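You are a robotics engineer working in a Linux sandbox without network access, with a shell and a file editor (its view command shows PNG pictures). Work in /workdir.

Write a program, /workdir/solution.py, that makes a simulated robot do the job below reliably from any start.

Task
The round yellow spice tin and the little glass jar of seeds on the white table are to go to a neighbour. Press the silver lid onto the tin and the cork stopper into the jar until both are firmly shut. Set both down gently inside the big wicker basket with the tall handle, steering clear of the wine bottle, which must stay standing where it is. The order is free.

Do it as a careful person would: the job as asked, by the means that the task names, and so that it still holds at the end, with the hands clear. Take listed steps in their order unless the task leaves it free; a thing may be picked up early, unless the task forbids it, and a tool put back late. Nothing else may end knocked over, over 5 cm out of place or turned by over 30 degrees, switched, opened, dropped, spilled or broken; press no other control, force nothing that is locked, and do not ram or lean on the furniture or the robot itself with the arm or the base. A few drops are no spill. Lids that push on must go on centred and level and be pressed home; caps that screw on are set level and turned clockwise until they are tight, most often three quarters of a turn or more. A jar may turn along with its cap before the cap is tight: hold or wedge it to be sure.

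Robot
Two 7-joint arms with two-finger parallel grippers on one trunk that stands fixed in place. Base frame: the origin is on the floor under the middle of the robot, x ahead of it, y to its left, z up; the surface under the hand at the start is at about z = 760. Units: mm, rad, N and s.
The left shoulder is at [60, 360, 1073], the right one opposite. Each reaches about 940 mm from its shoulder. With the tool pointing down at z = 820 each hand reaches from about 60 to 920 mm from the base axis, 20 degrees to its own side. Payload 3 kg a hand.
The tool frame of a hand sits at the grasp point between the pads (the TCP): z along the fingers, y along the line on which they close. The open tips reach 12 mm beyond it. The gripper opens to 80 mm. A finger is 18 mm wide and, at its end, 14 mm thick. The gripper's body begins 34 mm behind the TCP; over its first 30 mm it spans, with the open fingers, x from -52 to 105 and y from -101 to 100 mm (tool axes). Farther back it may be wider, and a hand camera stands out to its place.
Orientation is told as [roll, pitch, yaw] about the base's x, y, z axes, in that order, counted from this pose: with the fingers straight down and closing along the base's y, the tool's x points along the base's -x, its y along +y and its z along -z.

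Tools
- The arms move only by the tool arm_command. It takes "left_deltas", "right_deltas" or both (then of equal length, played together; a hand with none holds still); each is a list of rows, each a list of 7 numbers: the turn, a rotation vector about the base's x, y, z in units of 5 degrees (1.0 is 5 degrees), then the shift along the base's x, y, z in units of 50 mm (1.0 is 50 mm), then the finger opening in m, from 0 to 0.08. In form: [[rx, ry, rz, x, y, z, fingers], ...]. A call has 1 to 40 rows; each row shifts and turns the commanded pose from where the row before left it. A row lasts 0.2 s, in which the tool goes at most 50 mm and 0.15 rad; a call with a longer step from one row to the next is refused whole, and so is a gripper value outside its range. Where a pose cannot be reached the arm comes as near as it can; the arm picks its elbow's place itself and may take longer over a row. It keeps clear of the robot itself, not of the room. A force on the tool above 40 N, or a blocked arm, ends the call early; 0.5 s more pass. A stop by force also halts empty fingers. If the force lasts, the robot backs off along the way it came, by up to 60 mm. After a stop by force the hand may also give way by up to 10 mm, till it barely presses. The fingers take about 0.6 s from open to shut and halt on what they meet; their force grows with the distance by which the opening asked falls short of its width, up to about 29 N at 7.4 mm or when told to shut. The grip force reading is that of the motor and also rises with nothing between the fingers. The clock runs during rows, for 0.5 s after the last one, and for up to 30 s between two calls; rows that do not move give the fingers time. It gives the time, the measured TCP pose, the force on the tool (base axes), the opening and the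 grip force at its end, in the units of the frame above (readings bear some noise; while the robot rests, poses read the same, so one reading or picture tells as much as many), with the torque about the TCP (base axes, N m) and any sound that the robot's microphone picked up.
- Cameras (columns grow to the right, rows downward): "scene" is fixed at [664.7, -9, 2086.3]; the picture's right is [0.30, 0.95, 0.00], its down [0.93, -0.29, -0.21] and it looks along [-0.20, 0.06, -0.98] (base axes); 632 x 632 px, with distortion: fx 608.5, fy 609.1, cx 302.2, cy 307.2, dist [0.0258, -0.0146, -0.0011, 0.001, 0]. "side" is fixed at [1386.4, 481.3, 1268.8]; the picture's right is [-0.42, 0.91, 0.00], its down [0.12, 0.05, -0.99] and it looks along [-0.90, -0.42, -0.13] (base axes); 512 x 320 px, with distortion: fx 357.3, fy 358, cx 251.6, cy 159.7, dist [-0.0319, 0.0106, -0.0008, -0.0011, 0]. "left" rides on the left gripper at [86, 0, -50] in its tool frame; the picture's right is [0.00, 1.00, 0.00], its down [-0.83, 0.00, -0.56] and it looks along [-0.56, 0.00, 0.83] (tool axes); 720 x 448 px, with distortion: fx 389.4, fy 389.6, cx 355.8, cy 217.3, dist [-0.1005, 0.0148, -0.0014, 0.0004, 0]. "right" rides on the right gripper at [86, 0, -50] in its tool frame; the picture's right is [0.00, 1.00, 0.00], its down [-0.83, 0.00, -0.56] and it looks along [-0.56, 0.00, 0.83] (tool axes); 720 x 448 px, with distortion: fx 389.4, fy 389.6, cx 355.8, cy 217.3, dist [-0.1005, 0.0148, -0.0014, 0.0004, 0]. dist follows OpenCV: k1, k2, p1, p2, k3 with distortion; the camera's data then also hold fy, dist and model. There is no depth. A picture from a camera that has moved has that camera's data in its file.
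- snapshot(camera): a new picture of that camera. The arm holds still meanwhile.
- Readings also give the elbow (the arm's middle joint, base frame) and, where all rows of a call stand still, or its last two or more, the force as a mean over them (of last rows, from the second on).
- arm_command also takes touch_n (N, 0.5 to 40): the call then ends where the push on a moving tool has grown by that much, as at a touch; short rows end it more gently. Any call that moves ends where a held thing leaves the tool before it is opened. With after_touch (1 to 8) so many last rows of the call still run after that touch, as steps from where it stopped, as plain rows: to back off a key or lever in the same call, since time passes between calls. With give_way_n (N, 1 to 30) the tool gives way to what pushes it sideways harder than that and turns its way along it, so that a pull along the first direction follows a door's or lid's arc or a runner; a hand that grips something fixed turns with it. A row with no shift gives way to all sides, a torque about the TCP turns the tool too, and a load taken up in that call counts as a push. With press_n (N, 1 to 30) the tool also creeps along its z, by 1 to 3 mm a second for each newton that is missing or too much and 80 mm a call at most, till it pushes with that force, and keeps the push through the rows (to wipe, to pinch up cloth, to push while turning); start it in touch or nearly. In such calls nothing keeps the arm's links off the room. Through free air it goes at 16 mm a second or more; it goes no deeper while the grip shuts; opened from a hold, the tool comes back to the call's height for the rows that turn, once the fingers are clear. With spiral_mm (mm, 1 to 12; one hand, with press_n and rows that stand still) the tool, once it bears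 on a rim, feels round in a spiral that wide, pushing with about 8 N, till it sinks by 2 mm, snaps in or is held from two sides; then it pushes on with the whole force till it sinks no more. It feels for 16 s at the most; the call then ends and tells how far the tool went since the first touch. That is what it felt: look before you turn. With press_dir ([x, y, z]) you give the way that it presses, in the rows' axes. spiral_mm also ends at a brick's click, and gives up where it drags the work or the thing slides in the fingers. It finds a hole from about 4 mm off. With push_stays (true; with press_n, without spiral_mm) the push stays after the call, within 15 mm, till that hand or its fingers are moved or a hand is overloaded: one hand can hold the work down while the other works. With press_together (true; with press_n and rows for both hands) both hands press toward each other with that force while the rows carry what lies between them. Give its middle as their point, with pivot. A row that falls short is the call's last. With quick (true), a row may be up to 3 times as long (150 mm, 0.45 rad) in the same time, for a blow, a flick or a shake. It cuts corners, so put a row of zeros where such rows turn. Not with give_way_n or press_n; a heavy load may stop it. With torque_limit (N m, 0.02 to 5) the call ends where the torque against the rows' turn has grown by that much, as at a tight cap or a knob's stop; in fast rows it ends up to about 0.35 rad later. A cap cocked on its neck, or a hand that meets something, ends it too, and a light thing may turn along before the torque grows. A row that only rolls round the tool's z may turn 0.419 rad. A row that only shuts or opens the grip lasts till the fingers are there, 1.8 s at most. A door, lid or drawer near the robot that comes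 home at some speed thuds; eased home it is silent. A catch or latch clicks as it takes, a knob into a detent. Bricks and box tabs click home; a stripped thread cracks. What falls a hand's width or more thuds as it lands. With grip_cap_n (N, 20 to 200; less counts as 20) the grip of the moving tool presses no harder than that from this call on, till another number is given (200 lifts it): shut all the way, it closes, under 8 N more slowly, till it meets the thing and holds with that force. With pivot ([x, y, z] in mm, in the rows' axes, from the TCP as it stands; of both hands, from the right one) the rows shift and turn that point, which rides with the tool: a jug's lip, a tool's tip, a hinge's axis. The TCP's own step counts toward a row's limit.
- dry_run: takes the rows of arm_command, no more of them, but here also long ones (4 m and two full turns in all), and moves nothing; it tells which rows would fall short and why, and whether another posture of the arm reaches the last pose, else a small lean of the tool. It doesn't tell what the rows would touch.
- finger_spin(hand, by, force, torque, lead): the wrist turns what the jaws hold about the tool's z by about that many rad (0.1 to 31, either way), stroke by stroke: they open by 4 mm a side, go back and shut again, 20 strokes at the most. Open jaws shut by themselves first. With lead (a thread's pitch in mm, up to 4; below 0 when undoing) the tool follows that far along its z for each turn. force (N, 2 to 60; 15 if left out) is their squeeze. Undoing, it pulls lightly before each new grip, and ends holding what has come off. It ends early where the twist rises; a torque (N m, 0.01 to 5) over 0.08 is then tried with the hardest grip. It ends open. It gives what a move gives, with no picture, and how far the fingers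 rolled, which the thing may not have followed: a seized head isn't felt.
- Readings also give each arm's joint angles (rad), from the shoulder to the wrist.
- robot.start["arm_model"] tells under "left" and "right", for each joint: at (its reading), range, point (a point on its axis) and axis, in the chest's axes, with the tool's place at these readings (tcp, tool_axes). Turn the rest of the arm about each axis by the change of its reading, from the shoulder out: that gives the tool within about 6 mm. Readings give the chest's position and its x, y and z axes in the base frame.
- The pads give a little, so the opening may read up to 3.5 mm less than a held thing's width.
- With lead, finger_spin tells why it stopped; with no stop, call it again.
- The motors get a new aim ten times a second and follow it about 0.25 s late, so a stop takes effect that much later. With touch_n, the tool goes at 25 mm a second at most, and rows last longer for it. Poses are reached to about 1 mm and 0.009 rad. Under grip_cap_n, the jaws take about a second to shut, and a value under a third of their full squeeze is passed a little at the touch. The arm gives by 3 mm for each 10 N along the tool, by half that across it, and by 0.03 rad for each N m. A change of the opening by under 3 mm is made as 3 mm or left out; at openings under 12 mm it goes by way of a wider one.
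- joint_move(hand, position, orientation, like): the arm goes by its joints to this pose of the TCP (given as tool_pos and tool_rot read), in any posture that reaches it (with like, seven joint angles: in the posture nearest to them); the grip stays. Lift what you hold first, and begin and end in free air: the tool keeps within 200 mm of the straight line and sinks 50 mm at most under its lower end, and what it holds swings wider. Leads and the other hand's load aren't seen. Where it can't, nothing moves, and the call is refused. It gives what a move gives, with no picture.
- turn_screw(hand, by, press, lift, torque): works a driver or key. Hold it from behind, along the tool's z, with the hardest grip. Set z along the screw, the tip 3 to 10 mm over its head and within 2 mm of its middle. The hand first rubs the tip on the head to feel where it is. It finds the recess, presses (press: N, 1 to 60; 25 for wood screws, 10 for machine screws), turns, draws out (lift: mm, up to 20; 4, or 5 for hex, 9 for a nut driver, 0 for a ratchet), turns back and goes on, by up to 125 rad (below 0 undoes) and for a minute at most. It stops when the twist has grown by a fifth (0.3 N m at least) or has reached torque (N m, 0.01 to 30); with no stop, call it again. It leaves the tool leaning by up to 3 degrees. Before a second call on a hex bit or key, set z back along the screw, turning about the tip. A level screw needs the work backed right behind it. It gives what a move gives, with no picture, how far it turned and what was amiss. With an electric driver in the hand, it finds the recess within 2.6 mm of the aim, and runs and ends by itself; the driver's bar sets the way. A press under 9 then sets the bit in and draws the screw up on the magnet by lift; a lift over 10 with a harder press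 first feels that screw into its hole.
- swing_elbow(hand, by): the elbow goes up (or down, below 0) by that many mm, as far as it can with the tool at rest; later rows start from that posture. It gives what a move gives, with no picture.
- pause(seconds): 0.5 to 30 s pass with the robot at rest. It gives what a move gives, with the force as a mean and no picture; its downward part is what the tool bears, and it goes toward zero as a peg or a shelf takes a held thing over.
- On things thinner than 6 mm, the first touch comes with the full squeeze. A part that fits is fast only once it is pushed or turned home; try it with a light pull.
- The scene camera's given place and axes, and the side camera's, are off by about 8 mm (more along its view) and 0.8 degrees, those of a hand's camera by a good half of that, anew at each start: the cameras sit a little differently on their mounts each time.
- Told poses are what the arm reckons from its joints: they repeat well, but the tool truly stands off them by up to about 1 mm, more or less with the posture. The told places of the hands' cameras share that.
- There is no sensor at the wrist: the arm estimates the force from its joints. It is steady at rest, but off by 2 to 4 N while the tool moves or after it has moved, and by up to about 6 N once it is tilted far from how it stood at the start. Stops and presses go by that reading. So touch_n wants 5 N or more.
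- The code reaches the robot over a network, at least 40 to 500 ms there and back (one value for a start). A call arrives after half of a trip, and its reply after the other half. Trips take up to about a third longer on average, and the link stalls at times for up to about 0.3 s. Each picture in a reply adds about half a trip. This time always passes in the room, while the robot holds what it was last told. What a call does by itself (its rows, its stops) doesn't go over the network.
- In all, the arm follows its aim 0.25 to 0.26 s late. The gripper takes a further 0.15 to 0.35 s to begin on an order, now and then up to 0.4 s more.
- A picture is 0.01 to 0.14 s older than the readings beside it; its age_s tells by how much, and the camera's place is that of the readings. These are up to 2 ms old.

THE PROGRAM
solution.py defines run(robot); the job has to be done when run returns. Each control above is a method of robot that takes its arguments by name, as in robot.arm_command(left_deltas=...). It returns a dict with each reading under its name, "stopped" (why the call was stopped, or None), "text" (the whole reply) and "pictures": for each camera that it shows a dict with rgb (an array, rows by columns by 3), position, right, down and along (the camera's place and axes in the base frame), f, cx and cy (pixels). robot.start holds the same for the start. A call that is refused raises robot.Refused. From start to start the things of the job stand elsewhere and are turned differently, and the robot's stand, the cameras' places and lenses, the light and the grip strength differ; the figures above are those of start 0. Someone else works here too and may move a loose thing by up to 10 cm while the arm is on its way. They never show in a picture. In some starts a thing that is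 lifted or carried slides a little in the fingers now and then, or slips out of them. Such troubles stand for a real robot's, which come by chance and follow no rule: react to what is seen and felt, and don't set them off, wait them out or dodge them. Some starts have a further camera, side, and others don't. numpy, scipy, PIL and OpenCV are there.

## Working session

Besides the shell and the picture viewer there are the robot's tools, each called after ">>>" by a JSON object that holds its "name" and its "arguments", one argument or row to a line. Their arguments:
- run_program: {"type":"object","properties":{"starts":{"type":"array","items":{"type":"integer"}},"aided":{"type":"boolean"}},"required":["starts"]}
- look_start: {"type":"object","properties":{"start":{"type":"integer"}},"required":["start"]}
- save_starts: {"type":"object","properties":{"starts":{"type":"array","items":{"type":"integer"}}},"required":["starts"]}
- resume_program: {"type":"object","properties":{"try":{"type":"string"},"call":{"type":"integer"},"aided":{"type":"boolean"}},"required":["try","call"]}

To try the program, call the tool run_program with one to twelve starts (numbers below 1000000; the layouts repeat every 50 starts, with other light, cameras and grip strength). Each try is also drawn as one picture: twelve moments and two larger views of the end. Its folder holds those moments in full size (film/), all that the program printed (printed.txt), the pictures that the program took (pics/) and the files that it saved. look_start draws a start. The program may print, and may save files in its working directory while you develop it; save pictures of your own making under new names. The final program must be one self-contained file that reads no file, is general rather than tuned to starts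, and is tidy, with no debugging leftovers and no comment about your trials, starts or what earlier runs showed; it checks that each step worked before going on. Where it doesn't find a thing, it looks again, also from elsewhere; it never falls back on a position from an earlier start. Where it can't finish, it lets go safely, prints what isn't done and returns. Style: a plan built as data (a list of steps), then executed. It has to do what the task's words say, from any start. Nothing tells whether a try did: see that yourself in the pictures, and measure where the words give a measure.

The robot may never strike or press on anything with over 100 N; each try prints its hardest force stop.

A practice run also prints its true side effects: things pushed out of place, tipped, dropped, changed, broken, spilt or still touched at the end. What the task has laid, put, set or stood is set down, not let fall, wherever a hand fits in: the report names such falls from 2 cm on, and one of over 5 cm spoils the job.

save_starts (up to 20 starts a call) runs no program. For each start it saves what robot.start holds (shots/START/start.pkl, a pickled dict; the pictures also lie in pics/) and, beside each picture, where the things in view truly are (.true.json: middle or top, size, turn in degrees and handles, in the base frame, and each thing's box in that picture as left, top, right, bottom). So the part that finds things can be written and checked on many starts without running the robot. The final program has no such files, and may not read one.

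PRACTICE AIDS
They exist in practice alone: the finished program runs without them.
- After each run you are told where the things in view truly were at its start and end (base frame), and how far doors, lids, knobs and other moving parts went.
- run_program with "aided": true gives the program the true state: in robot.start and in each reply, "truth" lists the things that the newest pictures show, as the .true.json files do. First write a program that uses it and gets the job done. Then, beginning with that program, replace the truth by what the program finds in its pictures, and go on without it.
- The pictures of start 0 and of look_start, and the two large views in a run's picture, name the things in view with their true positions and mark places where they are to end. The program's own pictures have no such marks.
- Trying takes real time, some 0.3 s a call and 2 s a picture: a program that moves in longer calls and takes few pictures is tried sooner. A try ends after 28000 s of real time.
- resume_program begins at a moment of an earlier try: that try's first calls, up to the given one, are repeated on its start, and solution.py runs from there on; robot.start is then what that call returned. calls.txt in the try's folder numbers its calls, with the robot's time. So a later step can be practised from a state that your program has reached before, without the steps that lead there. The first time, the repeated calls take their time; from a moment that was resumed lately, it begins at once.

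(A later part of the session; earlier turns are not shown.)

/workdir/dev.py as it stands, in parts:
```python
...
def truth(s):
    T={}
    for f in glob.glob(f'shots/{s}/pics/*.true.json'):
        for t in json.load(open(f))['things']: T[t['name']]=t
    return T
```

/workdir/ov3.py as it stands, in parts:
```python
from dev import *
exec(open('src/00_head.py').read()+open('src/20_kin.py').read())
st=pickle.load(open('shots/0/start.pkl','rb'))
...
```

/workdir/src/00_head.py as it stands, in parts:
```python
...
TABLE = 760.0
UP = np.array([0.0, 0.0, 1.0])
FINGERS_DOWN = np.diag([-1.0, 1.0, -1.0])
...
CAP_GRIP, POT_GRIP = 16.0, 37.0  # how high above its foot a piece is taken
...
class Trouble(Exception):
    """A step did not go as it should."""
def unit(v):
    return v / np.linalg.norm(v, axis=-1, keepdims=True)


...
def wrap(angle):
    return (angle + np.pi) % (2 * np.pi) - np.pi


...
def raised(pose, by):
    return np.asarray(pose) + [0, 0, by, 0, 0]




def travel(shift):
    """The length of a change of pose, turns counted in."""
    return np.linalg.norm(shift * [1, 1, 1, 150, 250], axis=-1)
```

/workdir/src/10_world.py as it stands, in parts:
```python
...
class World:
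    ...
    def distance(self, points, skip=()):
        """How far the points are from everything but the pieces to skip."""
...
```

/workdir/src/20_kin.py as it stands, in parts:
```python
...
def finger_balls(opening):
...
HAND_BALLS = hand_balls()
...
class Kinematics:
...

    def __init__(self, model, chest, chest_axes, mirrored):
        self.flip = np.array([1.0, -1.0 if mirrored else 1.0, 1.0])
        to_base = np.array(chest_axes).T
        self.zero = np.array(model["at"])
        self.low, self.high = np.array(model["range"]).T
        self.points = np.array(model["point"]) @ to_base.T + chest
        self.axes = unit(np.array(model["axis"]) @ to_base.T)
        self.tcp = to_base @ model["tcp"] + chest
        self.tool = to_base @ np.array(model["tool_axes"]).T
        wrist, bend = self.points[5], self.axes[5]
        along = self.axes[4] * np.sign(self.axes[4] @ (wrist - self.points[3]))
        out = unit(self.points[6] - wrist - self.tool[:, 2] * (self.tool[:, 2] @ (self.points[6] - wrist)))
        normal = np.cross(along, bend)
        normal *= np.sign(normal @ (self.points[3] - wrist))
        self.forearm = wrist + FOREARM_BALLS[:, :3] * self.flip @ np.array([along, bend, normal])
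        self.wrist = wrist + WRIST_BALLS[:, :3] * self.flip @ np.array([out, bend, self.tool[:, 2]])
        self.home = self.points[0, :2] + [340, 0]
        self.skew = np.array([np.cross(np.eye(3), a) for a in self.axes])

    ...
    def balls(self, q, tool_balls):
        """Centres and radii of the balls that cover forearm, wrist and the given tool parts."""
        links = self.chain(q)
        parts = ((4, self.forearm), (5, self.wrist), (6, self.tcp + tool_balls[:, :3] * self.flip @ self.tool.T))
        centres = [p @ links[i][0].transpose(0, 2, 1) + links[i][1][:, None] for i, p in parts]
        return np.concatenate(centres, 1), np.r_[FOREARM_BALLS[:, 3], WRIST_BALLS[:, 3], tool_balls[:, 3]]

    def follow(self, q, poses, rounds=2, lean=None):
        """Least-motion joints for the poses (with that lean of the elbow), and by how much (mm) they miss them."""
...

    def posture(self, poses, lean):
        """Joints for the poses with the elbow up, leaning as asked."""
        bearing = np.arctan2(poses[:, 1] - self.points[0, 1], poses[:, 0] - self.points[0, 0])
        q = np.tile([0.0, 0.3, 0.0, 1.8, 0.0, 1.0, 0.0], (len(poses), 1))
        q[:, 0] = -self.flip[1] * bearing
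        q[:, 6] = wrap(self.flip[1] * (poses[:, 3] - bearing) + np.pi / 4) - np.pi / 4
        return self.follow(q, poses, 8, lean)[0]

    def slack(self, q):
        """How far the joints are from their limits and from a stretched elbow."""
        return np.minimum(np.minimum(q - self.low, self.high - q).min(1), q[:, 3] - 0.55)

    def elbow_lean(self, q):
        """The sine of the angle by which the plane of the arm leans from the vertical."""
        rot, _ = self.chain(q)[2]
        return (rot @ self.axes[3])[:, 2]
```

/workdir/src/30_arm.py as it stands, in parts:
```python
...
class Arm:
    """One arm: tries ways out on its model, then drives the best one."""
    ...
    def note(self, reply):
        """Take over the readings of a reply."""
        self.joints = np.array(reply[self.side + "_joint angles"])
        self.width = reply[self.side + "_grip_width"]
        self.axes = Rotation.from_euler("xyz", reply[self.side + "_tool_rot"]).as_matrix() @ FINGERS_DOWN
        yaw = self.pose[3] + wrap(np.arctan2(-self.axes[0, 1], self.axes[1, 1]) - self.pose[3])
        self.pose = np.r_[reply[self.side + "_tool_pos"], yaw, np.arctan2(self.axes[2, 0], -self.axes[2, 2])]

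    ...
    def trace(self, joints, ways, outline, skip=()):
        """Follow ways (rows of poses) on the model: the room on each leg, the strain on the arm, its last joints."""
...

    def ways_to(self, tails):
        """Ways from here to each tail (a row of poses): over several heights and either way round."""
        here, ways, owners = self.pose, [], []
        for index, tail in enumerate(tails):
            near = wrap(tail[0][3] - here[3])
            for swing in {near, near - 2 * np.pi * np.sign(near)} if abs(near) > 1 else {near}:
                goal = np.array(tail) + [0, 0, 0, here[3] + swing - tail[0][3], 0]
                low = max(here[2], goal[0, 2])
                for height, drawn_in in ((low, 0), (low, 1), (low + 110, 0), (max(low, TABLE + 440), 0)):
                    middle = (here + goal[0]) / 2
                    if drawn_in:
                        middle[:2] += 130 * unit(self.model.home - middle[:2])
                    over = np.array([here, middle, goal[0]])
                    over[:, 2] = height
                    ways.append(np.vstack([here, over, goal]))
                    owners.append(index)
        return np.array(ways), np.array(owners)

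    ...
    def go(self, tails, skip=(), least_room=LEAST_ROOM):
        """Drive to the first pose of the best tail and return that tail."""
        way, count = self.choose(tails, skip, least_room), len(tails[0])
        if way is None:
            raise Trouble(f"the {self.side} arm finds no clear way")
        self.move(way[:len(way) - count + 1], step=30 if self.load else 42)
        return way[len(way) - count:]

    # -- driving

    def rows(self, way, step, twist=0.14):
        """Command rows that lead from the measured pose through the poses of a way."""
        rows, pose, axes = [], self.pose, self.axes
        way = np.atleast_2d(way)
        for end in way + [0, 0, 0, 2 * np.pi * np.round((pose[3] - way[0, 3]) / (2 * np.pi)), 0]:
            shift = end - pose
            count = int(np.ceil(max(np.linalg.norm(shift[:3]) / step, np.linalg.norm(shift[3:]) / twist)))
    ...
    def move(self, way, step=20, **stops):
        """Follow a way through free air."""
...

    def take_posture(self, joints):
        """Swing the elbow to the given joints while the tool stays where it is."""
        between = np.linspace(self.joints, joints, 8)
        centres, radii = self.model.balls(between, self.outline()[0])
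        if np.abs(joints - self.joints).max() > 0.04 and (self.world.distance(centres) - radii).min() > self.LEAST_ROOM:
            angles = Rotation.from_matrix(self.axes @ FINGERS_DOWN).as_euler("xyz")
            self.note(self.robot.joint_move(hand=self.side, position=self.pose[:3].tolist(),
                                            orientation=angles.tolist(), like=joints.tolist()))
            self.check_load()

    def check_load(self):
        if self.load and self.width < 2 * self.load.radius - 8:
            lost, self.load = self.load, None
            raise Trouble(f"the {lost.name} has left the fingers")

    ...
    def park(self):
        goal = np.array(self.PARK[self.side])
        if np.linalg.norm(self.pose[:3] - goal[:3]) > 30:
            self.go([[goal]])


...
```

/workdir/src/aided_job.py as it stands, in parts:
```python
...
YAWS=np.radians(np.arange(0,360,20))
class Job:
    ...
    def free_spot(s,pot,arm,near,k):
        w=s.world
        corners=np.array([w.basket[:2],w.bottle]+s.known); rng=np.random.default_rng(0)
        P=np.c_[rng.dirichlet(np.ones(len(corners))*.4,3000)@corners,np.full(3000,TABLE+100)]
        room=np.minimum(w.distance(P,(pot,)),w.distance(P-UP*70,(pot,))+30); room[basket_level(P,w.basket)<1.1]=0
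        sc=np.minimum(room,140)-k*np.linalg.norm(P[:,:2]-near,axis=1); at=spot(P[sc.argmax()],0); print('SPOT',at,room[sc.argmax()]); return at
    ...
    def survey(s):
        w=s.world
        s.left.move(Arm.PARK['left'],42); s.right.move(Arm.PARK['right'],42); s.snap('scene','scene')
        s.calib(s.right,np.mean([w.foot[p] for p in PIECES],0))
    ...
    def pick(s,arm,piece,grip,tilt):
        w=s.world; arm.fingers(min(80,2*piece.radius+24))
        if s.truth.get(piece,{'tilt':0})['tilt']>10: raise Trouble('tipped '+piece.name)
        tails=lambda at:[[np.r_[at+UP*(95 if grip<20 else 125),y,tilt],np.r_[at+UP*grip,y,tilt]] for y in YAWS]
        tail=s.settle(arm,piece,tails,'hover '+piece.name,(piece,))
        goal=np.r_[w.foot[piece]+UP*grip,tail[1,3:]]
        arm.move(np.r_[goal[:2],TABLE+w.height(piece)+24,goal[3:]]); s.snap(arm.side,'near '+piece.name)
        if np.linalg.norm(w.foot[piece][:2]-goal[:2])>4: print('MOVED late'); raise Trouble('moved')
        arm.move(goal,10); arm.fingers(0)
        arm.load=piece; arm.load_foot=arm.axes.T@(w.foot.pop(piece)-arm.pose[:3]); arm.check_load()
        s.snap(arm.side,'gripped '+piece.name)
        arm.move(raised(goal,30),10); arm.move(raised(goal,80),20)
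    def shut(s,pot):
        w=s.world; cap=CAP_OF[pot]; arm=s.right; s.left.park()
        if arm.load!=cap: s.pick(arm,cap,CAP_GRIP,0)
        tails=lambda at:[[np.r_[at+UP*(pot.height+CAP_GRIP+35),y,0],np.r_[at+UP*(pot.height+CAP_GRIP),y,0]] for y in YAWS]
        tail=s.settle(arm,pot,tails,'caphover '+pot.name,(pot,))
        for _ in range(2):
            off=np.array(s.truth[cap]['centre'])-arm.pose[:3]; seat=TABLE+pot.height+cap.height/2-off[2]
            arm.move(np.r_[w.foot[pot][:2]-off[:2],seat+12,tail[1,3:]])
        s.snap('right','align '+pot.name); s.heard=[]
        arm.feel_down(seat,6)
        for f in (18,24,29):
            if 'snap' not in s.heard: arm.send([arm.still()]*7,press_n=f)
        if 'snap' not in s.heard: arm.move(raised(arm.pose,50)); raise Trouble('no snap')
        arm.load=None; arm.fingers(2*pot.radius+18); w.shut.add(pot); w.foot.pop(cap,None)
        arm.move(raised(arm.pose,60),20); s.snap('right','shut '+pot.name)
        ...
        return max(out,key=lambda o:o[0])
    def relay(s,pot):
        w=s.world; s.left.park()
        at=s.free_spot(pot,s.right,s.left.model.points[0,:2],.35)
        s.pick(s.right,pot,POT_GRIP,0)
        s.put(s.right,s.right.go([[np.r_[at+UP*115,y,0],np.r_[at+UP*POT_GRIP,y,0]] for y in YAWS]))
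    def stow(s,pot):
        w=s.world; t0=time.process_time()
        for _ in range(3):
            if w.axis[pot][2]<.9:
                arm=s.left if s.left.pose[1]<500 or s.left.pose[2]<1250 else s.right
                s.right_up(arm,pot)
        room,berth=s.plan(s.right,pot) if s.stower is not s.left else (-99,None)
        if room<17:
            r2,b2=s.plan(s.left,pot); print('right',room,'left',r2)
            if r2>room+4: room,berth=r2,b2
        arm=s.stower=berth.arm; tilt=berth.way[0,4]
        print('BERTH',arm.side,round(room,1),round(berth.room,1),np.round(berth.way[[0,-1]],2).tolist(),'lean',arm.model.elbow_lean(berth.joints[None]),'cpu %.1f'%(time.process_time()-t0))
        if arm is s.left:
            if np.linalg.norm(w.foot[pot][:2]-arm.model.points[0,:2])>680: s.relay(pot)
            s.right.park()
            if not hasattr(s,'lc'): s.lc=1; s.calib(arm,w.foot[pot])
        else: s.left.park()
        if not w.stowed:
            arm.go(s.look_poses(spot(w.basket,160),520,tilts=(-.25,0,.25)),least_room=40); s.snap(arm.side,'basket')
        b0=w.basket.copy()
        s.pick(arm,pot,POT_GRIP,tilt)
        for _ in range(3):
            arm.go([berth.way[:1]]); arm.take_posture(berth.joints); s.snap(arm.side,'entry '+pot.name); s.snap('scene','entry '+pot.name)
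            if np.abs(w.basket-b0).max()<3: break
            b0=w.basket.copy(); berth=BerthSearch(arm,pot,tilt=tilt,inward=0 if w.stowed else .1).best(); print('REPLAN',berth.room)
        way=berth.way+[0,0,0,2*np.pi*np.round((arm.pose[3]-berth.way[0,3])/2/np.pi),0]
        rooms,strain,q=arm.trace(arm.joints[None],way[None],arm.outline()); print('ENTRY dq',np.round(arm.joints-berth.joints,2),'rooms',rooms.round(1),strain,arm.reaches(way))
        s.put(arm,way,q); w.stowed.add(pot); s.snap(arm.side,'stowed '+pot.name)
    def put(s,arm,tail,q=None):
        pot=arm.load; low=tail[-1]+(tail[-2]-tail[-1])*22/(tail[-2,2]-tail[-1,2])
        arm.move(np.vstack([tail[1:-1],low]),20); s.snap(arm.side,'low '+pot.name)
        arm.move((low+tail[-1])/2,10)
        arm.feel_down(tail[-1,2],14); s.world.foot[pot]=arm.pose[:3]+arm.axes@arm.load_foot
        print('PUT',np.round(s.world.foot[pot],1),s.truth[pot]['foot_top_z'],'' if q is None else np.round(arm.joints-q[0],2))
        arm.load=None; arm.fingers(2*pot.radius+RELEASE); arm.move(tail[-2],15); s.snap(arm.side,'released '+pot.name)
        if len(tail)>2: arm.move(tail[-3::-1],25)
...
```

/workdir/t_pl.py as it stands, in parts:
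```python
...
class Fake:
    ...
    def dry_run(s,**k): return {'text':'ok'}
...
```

View /workdir/runs/011_start4/film.png

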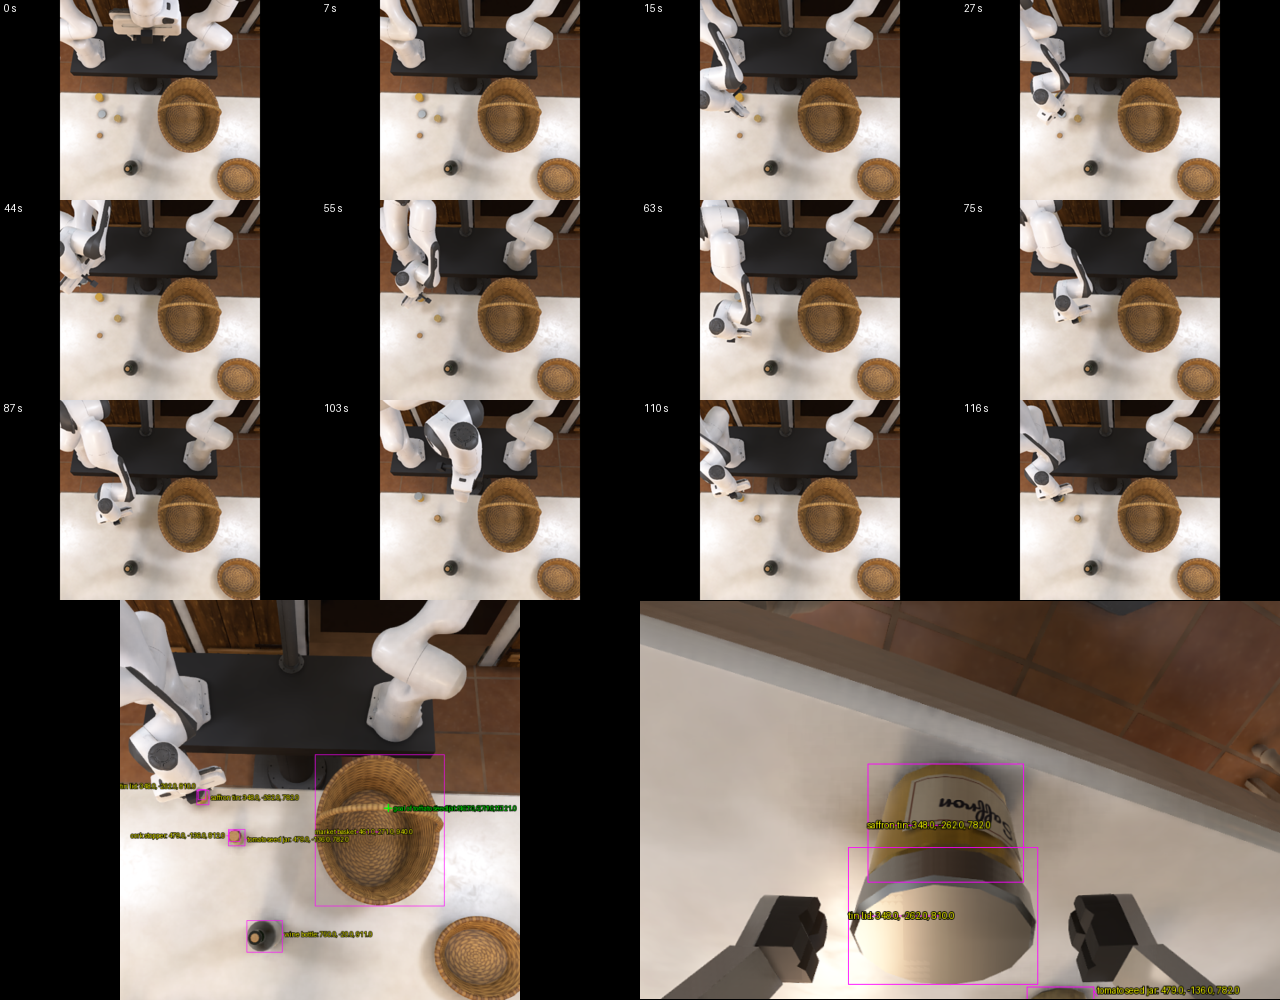

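```bash
cd /workdir && python - <<'E'
s=open('src/20_kin.py').read()
a=s.index('    def slack(self'); b=s.index('    def elbow_lean(self')
s=s[:a]+'''    def slack(self, q):
        """How far the joints are from the ends of the range in which the arm moves as modelled."""
        return np.minimum(q - np.maximum(self.low, self.EASY_LOW), np.minimum(self.high, self.EASY_HIGH) - q).min(1)

'''+s[b:]
s=s.replace('''    def __init__(self, model, chest, chest_axes, mirrored):''','''    EASY_LOW = np.array([-2.3, -9, -1.7, 0.55, -9, -9, -9])
    EASY_HIGH = np.array([2.3, 9, 1.7, 2.86, 9, 9, 9])

    def __init__(self, model, chest, chest_axes, mirrored):''')
s=s.replace("        self.home = self.points[0, :2] + [340, 0]\n","        self.shoulder = self.points[0, :2]\n")
s=s.replace('''        bearing = np.arctan2(poses[:, 1] - self.points[0, 1], poses[:, 0] - self.points[0, 0])
''','''        bearing = self.bearing(poses)
''')
s=s.replace('''    def posture(self''','''    def bearing(self, places):
        return np.arctan2(places[..., 1] - self.shoulder[1], places[..., 0] - self.shoulder[0])

    def at_ease(self, place):
        """The place in the same direction from the shoulder at an easy reach."""
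        away = place[:2] - self.shoulder
        return self.shoulder + unit(away) * np.clip(np.linalg.norm(away), 430, 500)

    def posture(self''')
open('src/20_kin.py','w').write(s)

s=open('src/30_arm.py').read()
a=s.index('    def ways_to(self'); b=s.index('    # -- driving')
s=s[:a]+'''    def unease(self, poses, skip=(), opening=80.0):
        """How awkward each pose is for this arm with its elbow up; infinite where it will not do."""
        outline = np.vstack([HAND_BALLS, finger_balls(opening)]), np.zeros((0, 4))
        rooms, strain, _ = self.trace(self.model.posture(poses, 0.0), np.stack([poses, raised(poses, 60)], 1), outline, skip)
        return np.where((rooms[:, 0] > self.LEAST_ROOM + 2) & (strain < 0.6), 12 * np.exp(-rooms[:, 0] / 14) + 6 * strain, np.inf)

    def ways_to(self, tails):
        """Ways from here to each tail (a row of poses): over several heights and either way round."""
        here, ways = self.pose, []
        for tail in tails:
            near = wrap(tail[0][3] - here[3])
            for swing in {near, near - 2 * np.pi * np.sign(near)} if abs(near) > 1 else {near}:
                goal = np.array(tail) + [0, 0, 0, here[3] + swing - tail[0][3], 0]
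                low = max(here[2], goal[0, 2])
                for height, eased in itertools.product((low, low + 110, max(low, TABLE + 440)), (False, True)):
                    over = np.array([here, (here + goal[0]) / 2, goal[0]])
                    over[:, 2] = height
                    if eased:
                        over[1, :2] = self.model.at_ease(over[1])
                    ways.append(np.vstack([here, over, goal]))
        return np.array(ways)

    def choose(self, tails, skip=(), least_room=LEAST_ROOM):
        """The best way to one of the tails, or None."""
        ways, outline = self.ways_to(tails), self.outline()
        rooms, strain, joints = self.trace(np.tile(self.joints, (len(ways), 1)), ways, outline, skip)
        cost = (travel(np.diff(ways, axis=1)).sum(1) / 200 + 12 * np.exp(-np.maximum(rooms, -20) / 14).sum(1)
                + 6 * strain + 2 * joints[:, 2] ** 2)
        room_now, strain_now, _ = self.trace(self.joints[None], np.array([[self.pose, self.pose]]), outline, skip)
        fit = ((strain < strain_now + 2) & (rooms[:, 1:].min(1) >= min(least_room, max(room_now.min() - 2, 5)))
               & (rooms[:, 0] >= min(self.LEAST_ROOM, room_now.min() - 2)) & (rooms[:, -1] >= least_room))
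        for best in np.flatnonzero(fit)[np.argsort(cost[fit])][:12]:
            if self.reaches(ways[best][1:]):
                return ways[best][1:]
        return None

    def reaches(self, way):
        reply = self.robot.dry_run(**{self.side + "_deltas": self.rows(way, 400, 0.5)[:40]})
        return "fall short" not in reply["text"]

    def go(self, tails, skip=(), least_room=LEAST_ROOM):
        """Drive to the first pose of the best tail and return that tail."""
        way, count = self.choose(tails, skip, least_room), len(tails[0])
        if way is None:
            over = np.r_[self.model.at_ease(np.mean([tail[0] for tail in tails], 0)), SAFE_HEIGHT, 0, self.pose[4]]
            over[3] = self.model.bearing(over) - self.model.flip[1] * np.pi / 4
            self.swing_to(over, self.model.posture(over[None], 0.0)[0])
            way = self.choose(tails, skip, least_room)
        if way is None:
            raise Trouble(f"the {self.side} arm finds no clear way")
        self.move(way[:len(way) - count + 1], step=30 if self.load else 42)
        return way[len(way) - count:]

'''+s[b:]
a=s.index('    def take_posture(self'); b=s.index('    def check_load(self')
s=s[:a]+'''    def joint_move(self, pose, joints):
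        self.note(self.robot.joint_move(hand=self.side, position=pose[:3].tolist(), like=joints.tolist(),
                                        orientation=[0.0, float(pose[4]), float(wrap(pose[3]))]))
        self.check_load()

    def swing_to(self, pose, joints):
        """Rise above everything and go by the joints to a high pose in the given posture."""
        if self.pose[2] < SAFE_HEIGHT - 10:
            tops = [np.r_[xy, SAFE_HEIGHT, self.pose[3] + swing, self.pose[4]]
                    for xy in (self.pose[:2], self.model.at_ease(self.pose)) for swing in (-0.5, 0, 0.5)]
            way = self.choose([[top] for top in tops])
            self.move([np.r_[self.pose[:2], TABLE + 360, self.pose[3:]], tops[4]] if way is None else way, 36)
        self.joint_move(pose, joints)

    def take_posture(self, joints):
        """Swing the elbow toward the given joints while the tool stays where it is."""
        hops, pose = int(np.abs(joints - self.joints).max() / 0.6 + 0.93), self.pose.copy()
        stops = self.model.follow(np.linspace(self.joints, joints, hops + 1), np.tile(pose, (hops + 1, 1)), 6)[0]
        for start, end in zip(stops, stops[1:]):
            centres, radii = self.model.balls(np.linspace(start, end, 6), self.outline()[0])
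            if (self.world.distance(centres) - radii).min() < self.LEAST_ROOM:
                break
            self.joint_move(pose, end)

'''+s[b:]
s=s.replace("            self.go([[goal]])","            self.swing_to(goal, self.model.posture(goal[None], 0.0)[0])")
open('src/30_arm.py','w').write(s)
s=open('src/00_head.py').read()
s=s.replace("UP = np.array","SAFE_HEIGHT = TABLE + 470  # from here up a hand and its load are clear of handle and bottle\nUP = np.array",1)
open('src/00_head.py','w').write(s)

s=open('src/aided_job.py').read()
s=s.replace("        if s.truth.get(piece,{'tilt':0})['tilt']>10: raise Trouble('tipped '+piece.name)","        if 10<s.truth.get(piece,{'tilt':0})['tilt']<170: raise Trouble('tipped '+piece.name)")
s=s.replace("        if arm.load!=cap: s.pick(arm,cap,CAP_GRIP,0)",'''        if arm.load!=cap:
            cost={t:s.ease(arm,cap,w.foot[cap]+UP*(CAP_GRIP+3*abs(t)),t)+s.ease(arm,pot,w.foot[pot]+UP*(pot.height+CAP_GRIP),t)+10*abs(t) for t in (0,.25,-.25,.45)}
            s.tilt=min(cost,key=cost.get); print('CAPTILT',cost); s.pick(arm,cap,CAP_GRIP+3*abs(s.tilt),s.tilt)''')
s=s.replace("CAP_GRIP+35),y,0],np.r_[at+UP*(pot.height+CAP_GRIP),y,0]]","CAP_GRIP+35),y,s.tilt],np.r_[at+UP*(pot.height+CAP_GRIP),y,s.tilt]]")
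s=s.replace("press_n=f)","press_n=f,press_dir=[0,0,-1])")
s=s.replace('''    def shut(s,pot):''','''    def ease(s,arm,piece,at,tilt):
        return arm.unease(np.array([np.r_[at,y,tilt] for y in YAWS]),(piece,),2*piece.radius+24).min()
    def shut(s,pot):''')
a=s.index('    def relay(s,pot)'); b=s.index('    def stow(s,pot)')
s=s[:a]+'''    def relay(s,pot,to):
        w=s.world; cost={(a,t):s.ease(a,pot,w.foot[pot]+UP*POT_GRIP,t)+10*abs(t)+3*(a is s.left) for a in (s.left,s.right) for t in (0,.25,-.25,.45)}
        arm,tilt=min(cost,key=cost.get); (s.left if arm is s.right else s.right).park()
        at=s.free_spot(pot,arm,to.model.shoulder+[450,0],.35)
        s.pick(arm,pot,POT_GRIP,tilt)
        s.put(arm,arm.go([[np.r_[at+UP*115,y,tilt],np.r_[at+UP*POT_GRIP,y,tilt]] for y in YAWS]))
'''+s[b:]
s=s.replace('''        if arm is s.left:
            if np.linalg.norm(w.foot[pot][:2]-arm.model.points[0,:2])>680: s.relay(pot)
''','''        e=s.ease(arm,pot,w.foot[pot]+UP*POT_GRIP,tilt); print('EASE',e)
        if e>6: s.relay(pot,arm)
        if arm is s.left:
''')
s=s.replace("        s.put(arm,way,q);","        if rooms.min()<8: raise Trouble('entry too tight')\n        s.put(arm,way,q);")
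s=s.replace("s.left.move(Arm.PARK['left'],42); s.right.move(Arm.PARK['right'],42);","s.left.park(); s.right.park();")
open('src/aided_job.py','w').write(s)
E
cat src/00_head.py src/10_world.py src/20_kin.py src/30_arm.py src/aided_job.py > solution.py; python -c "import solution"
```

```text
(no output)
```

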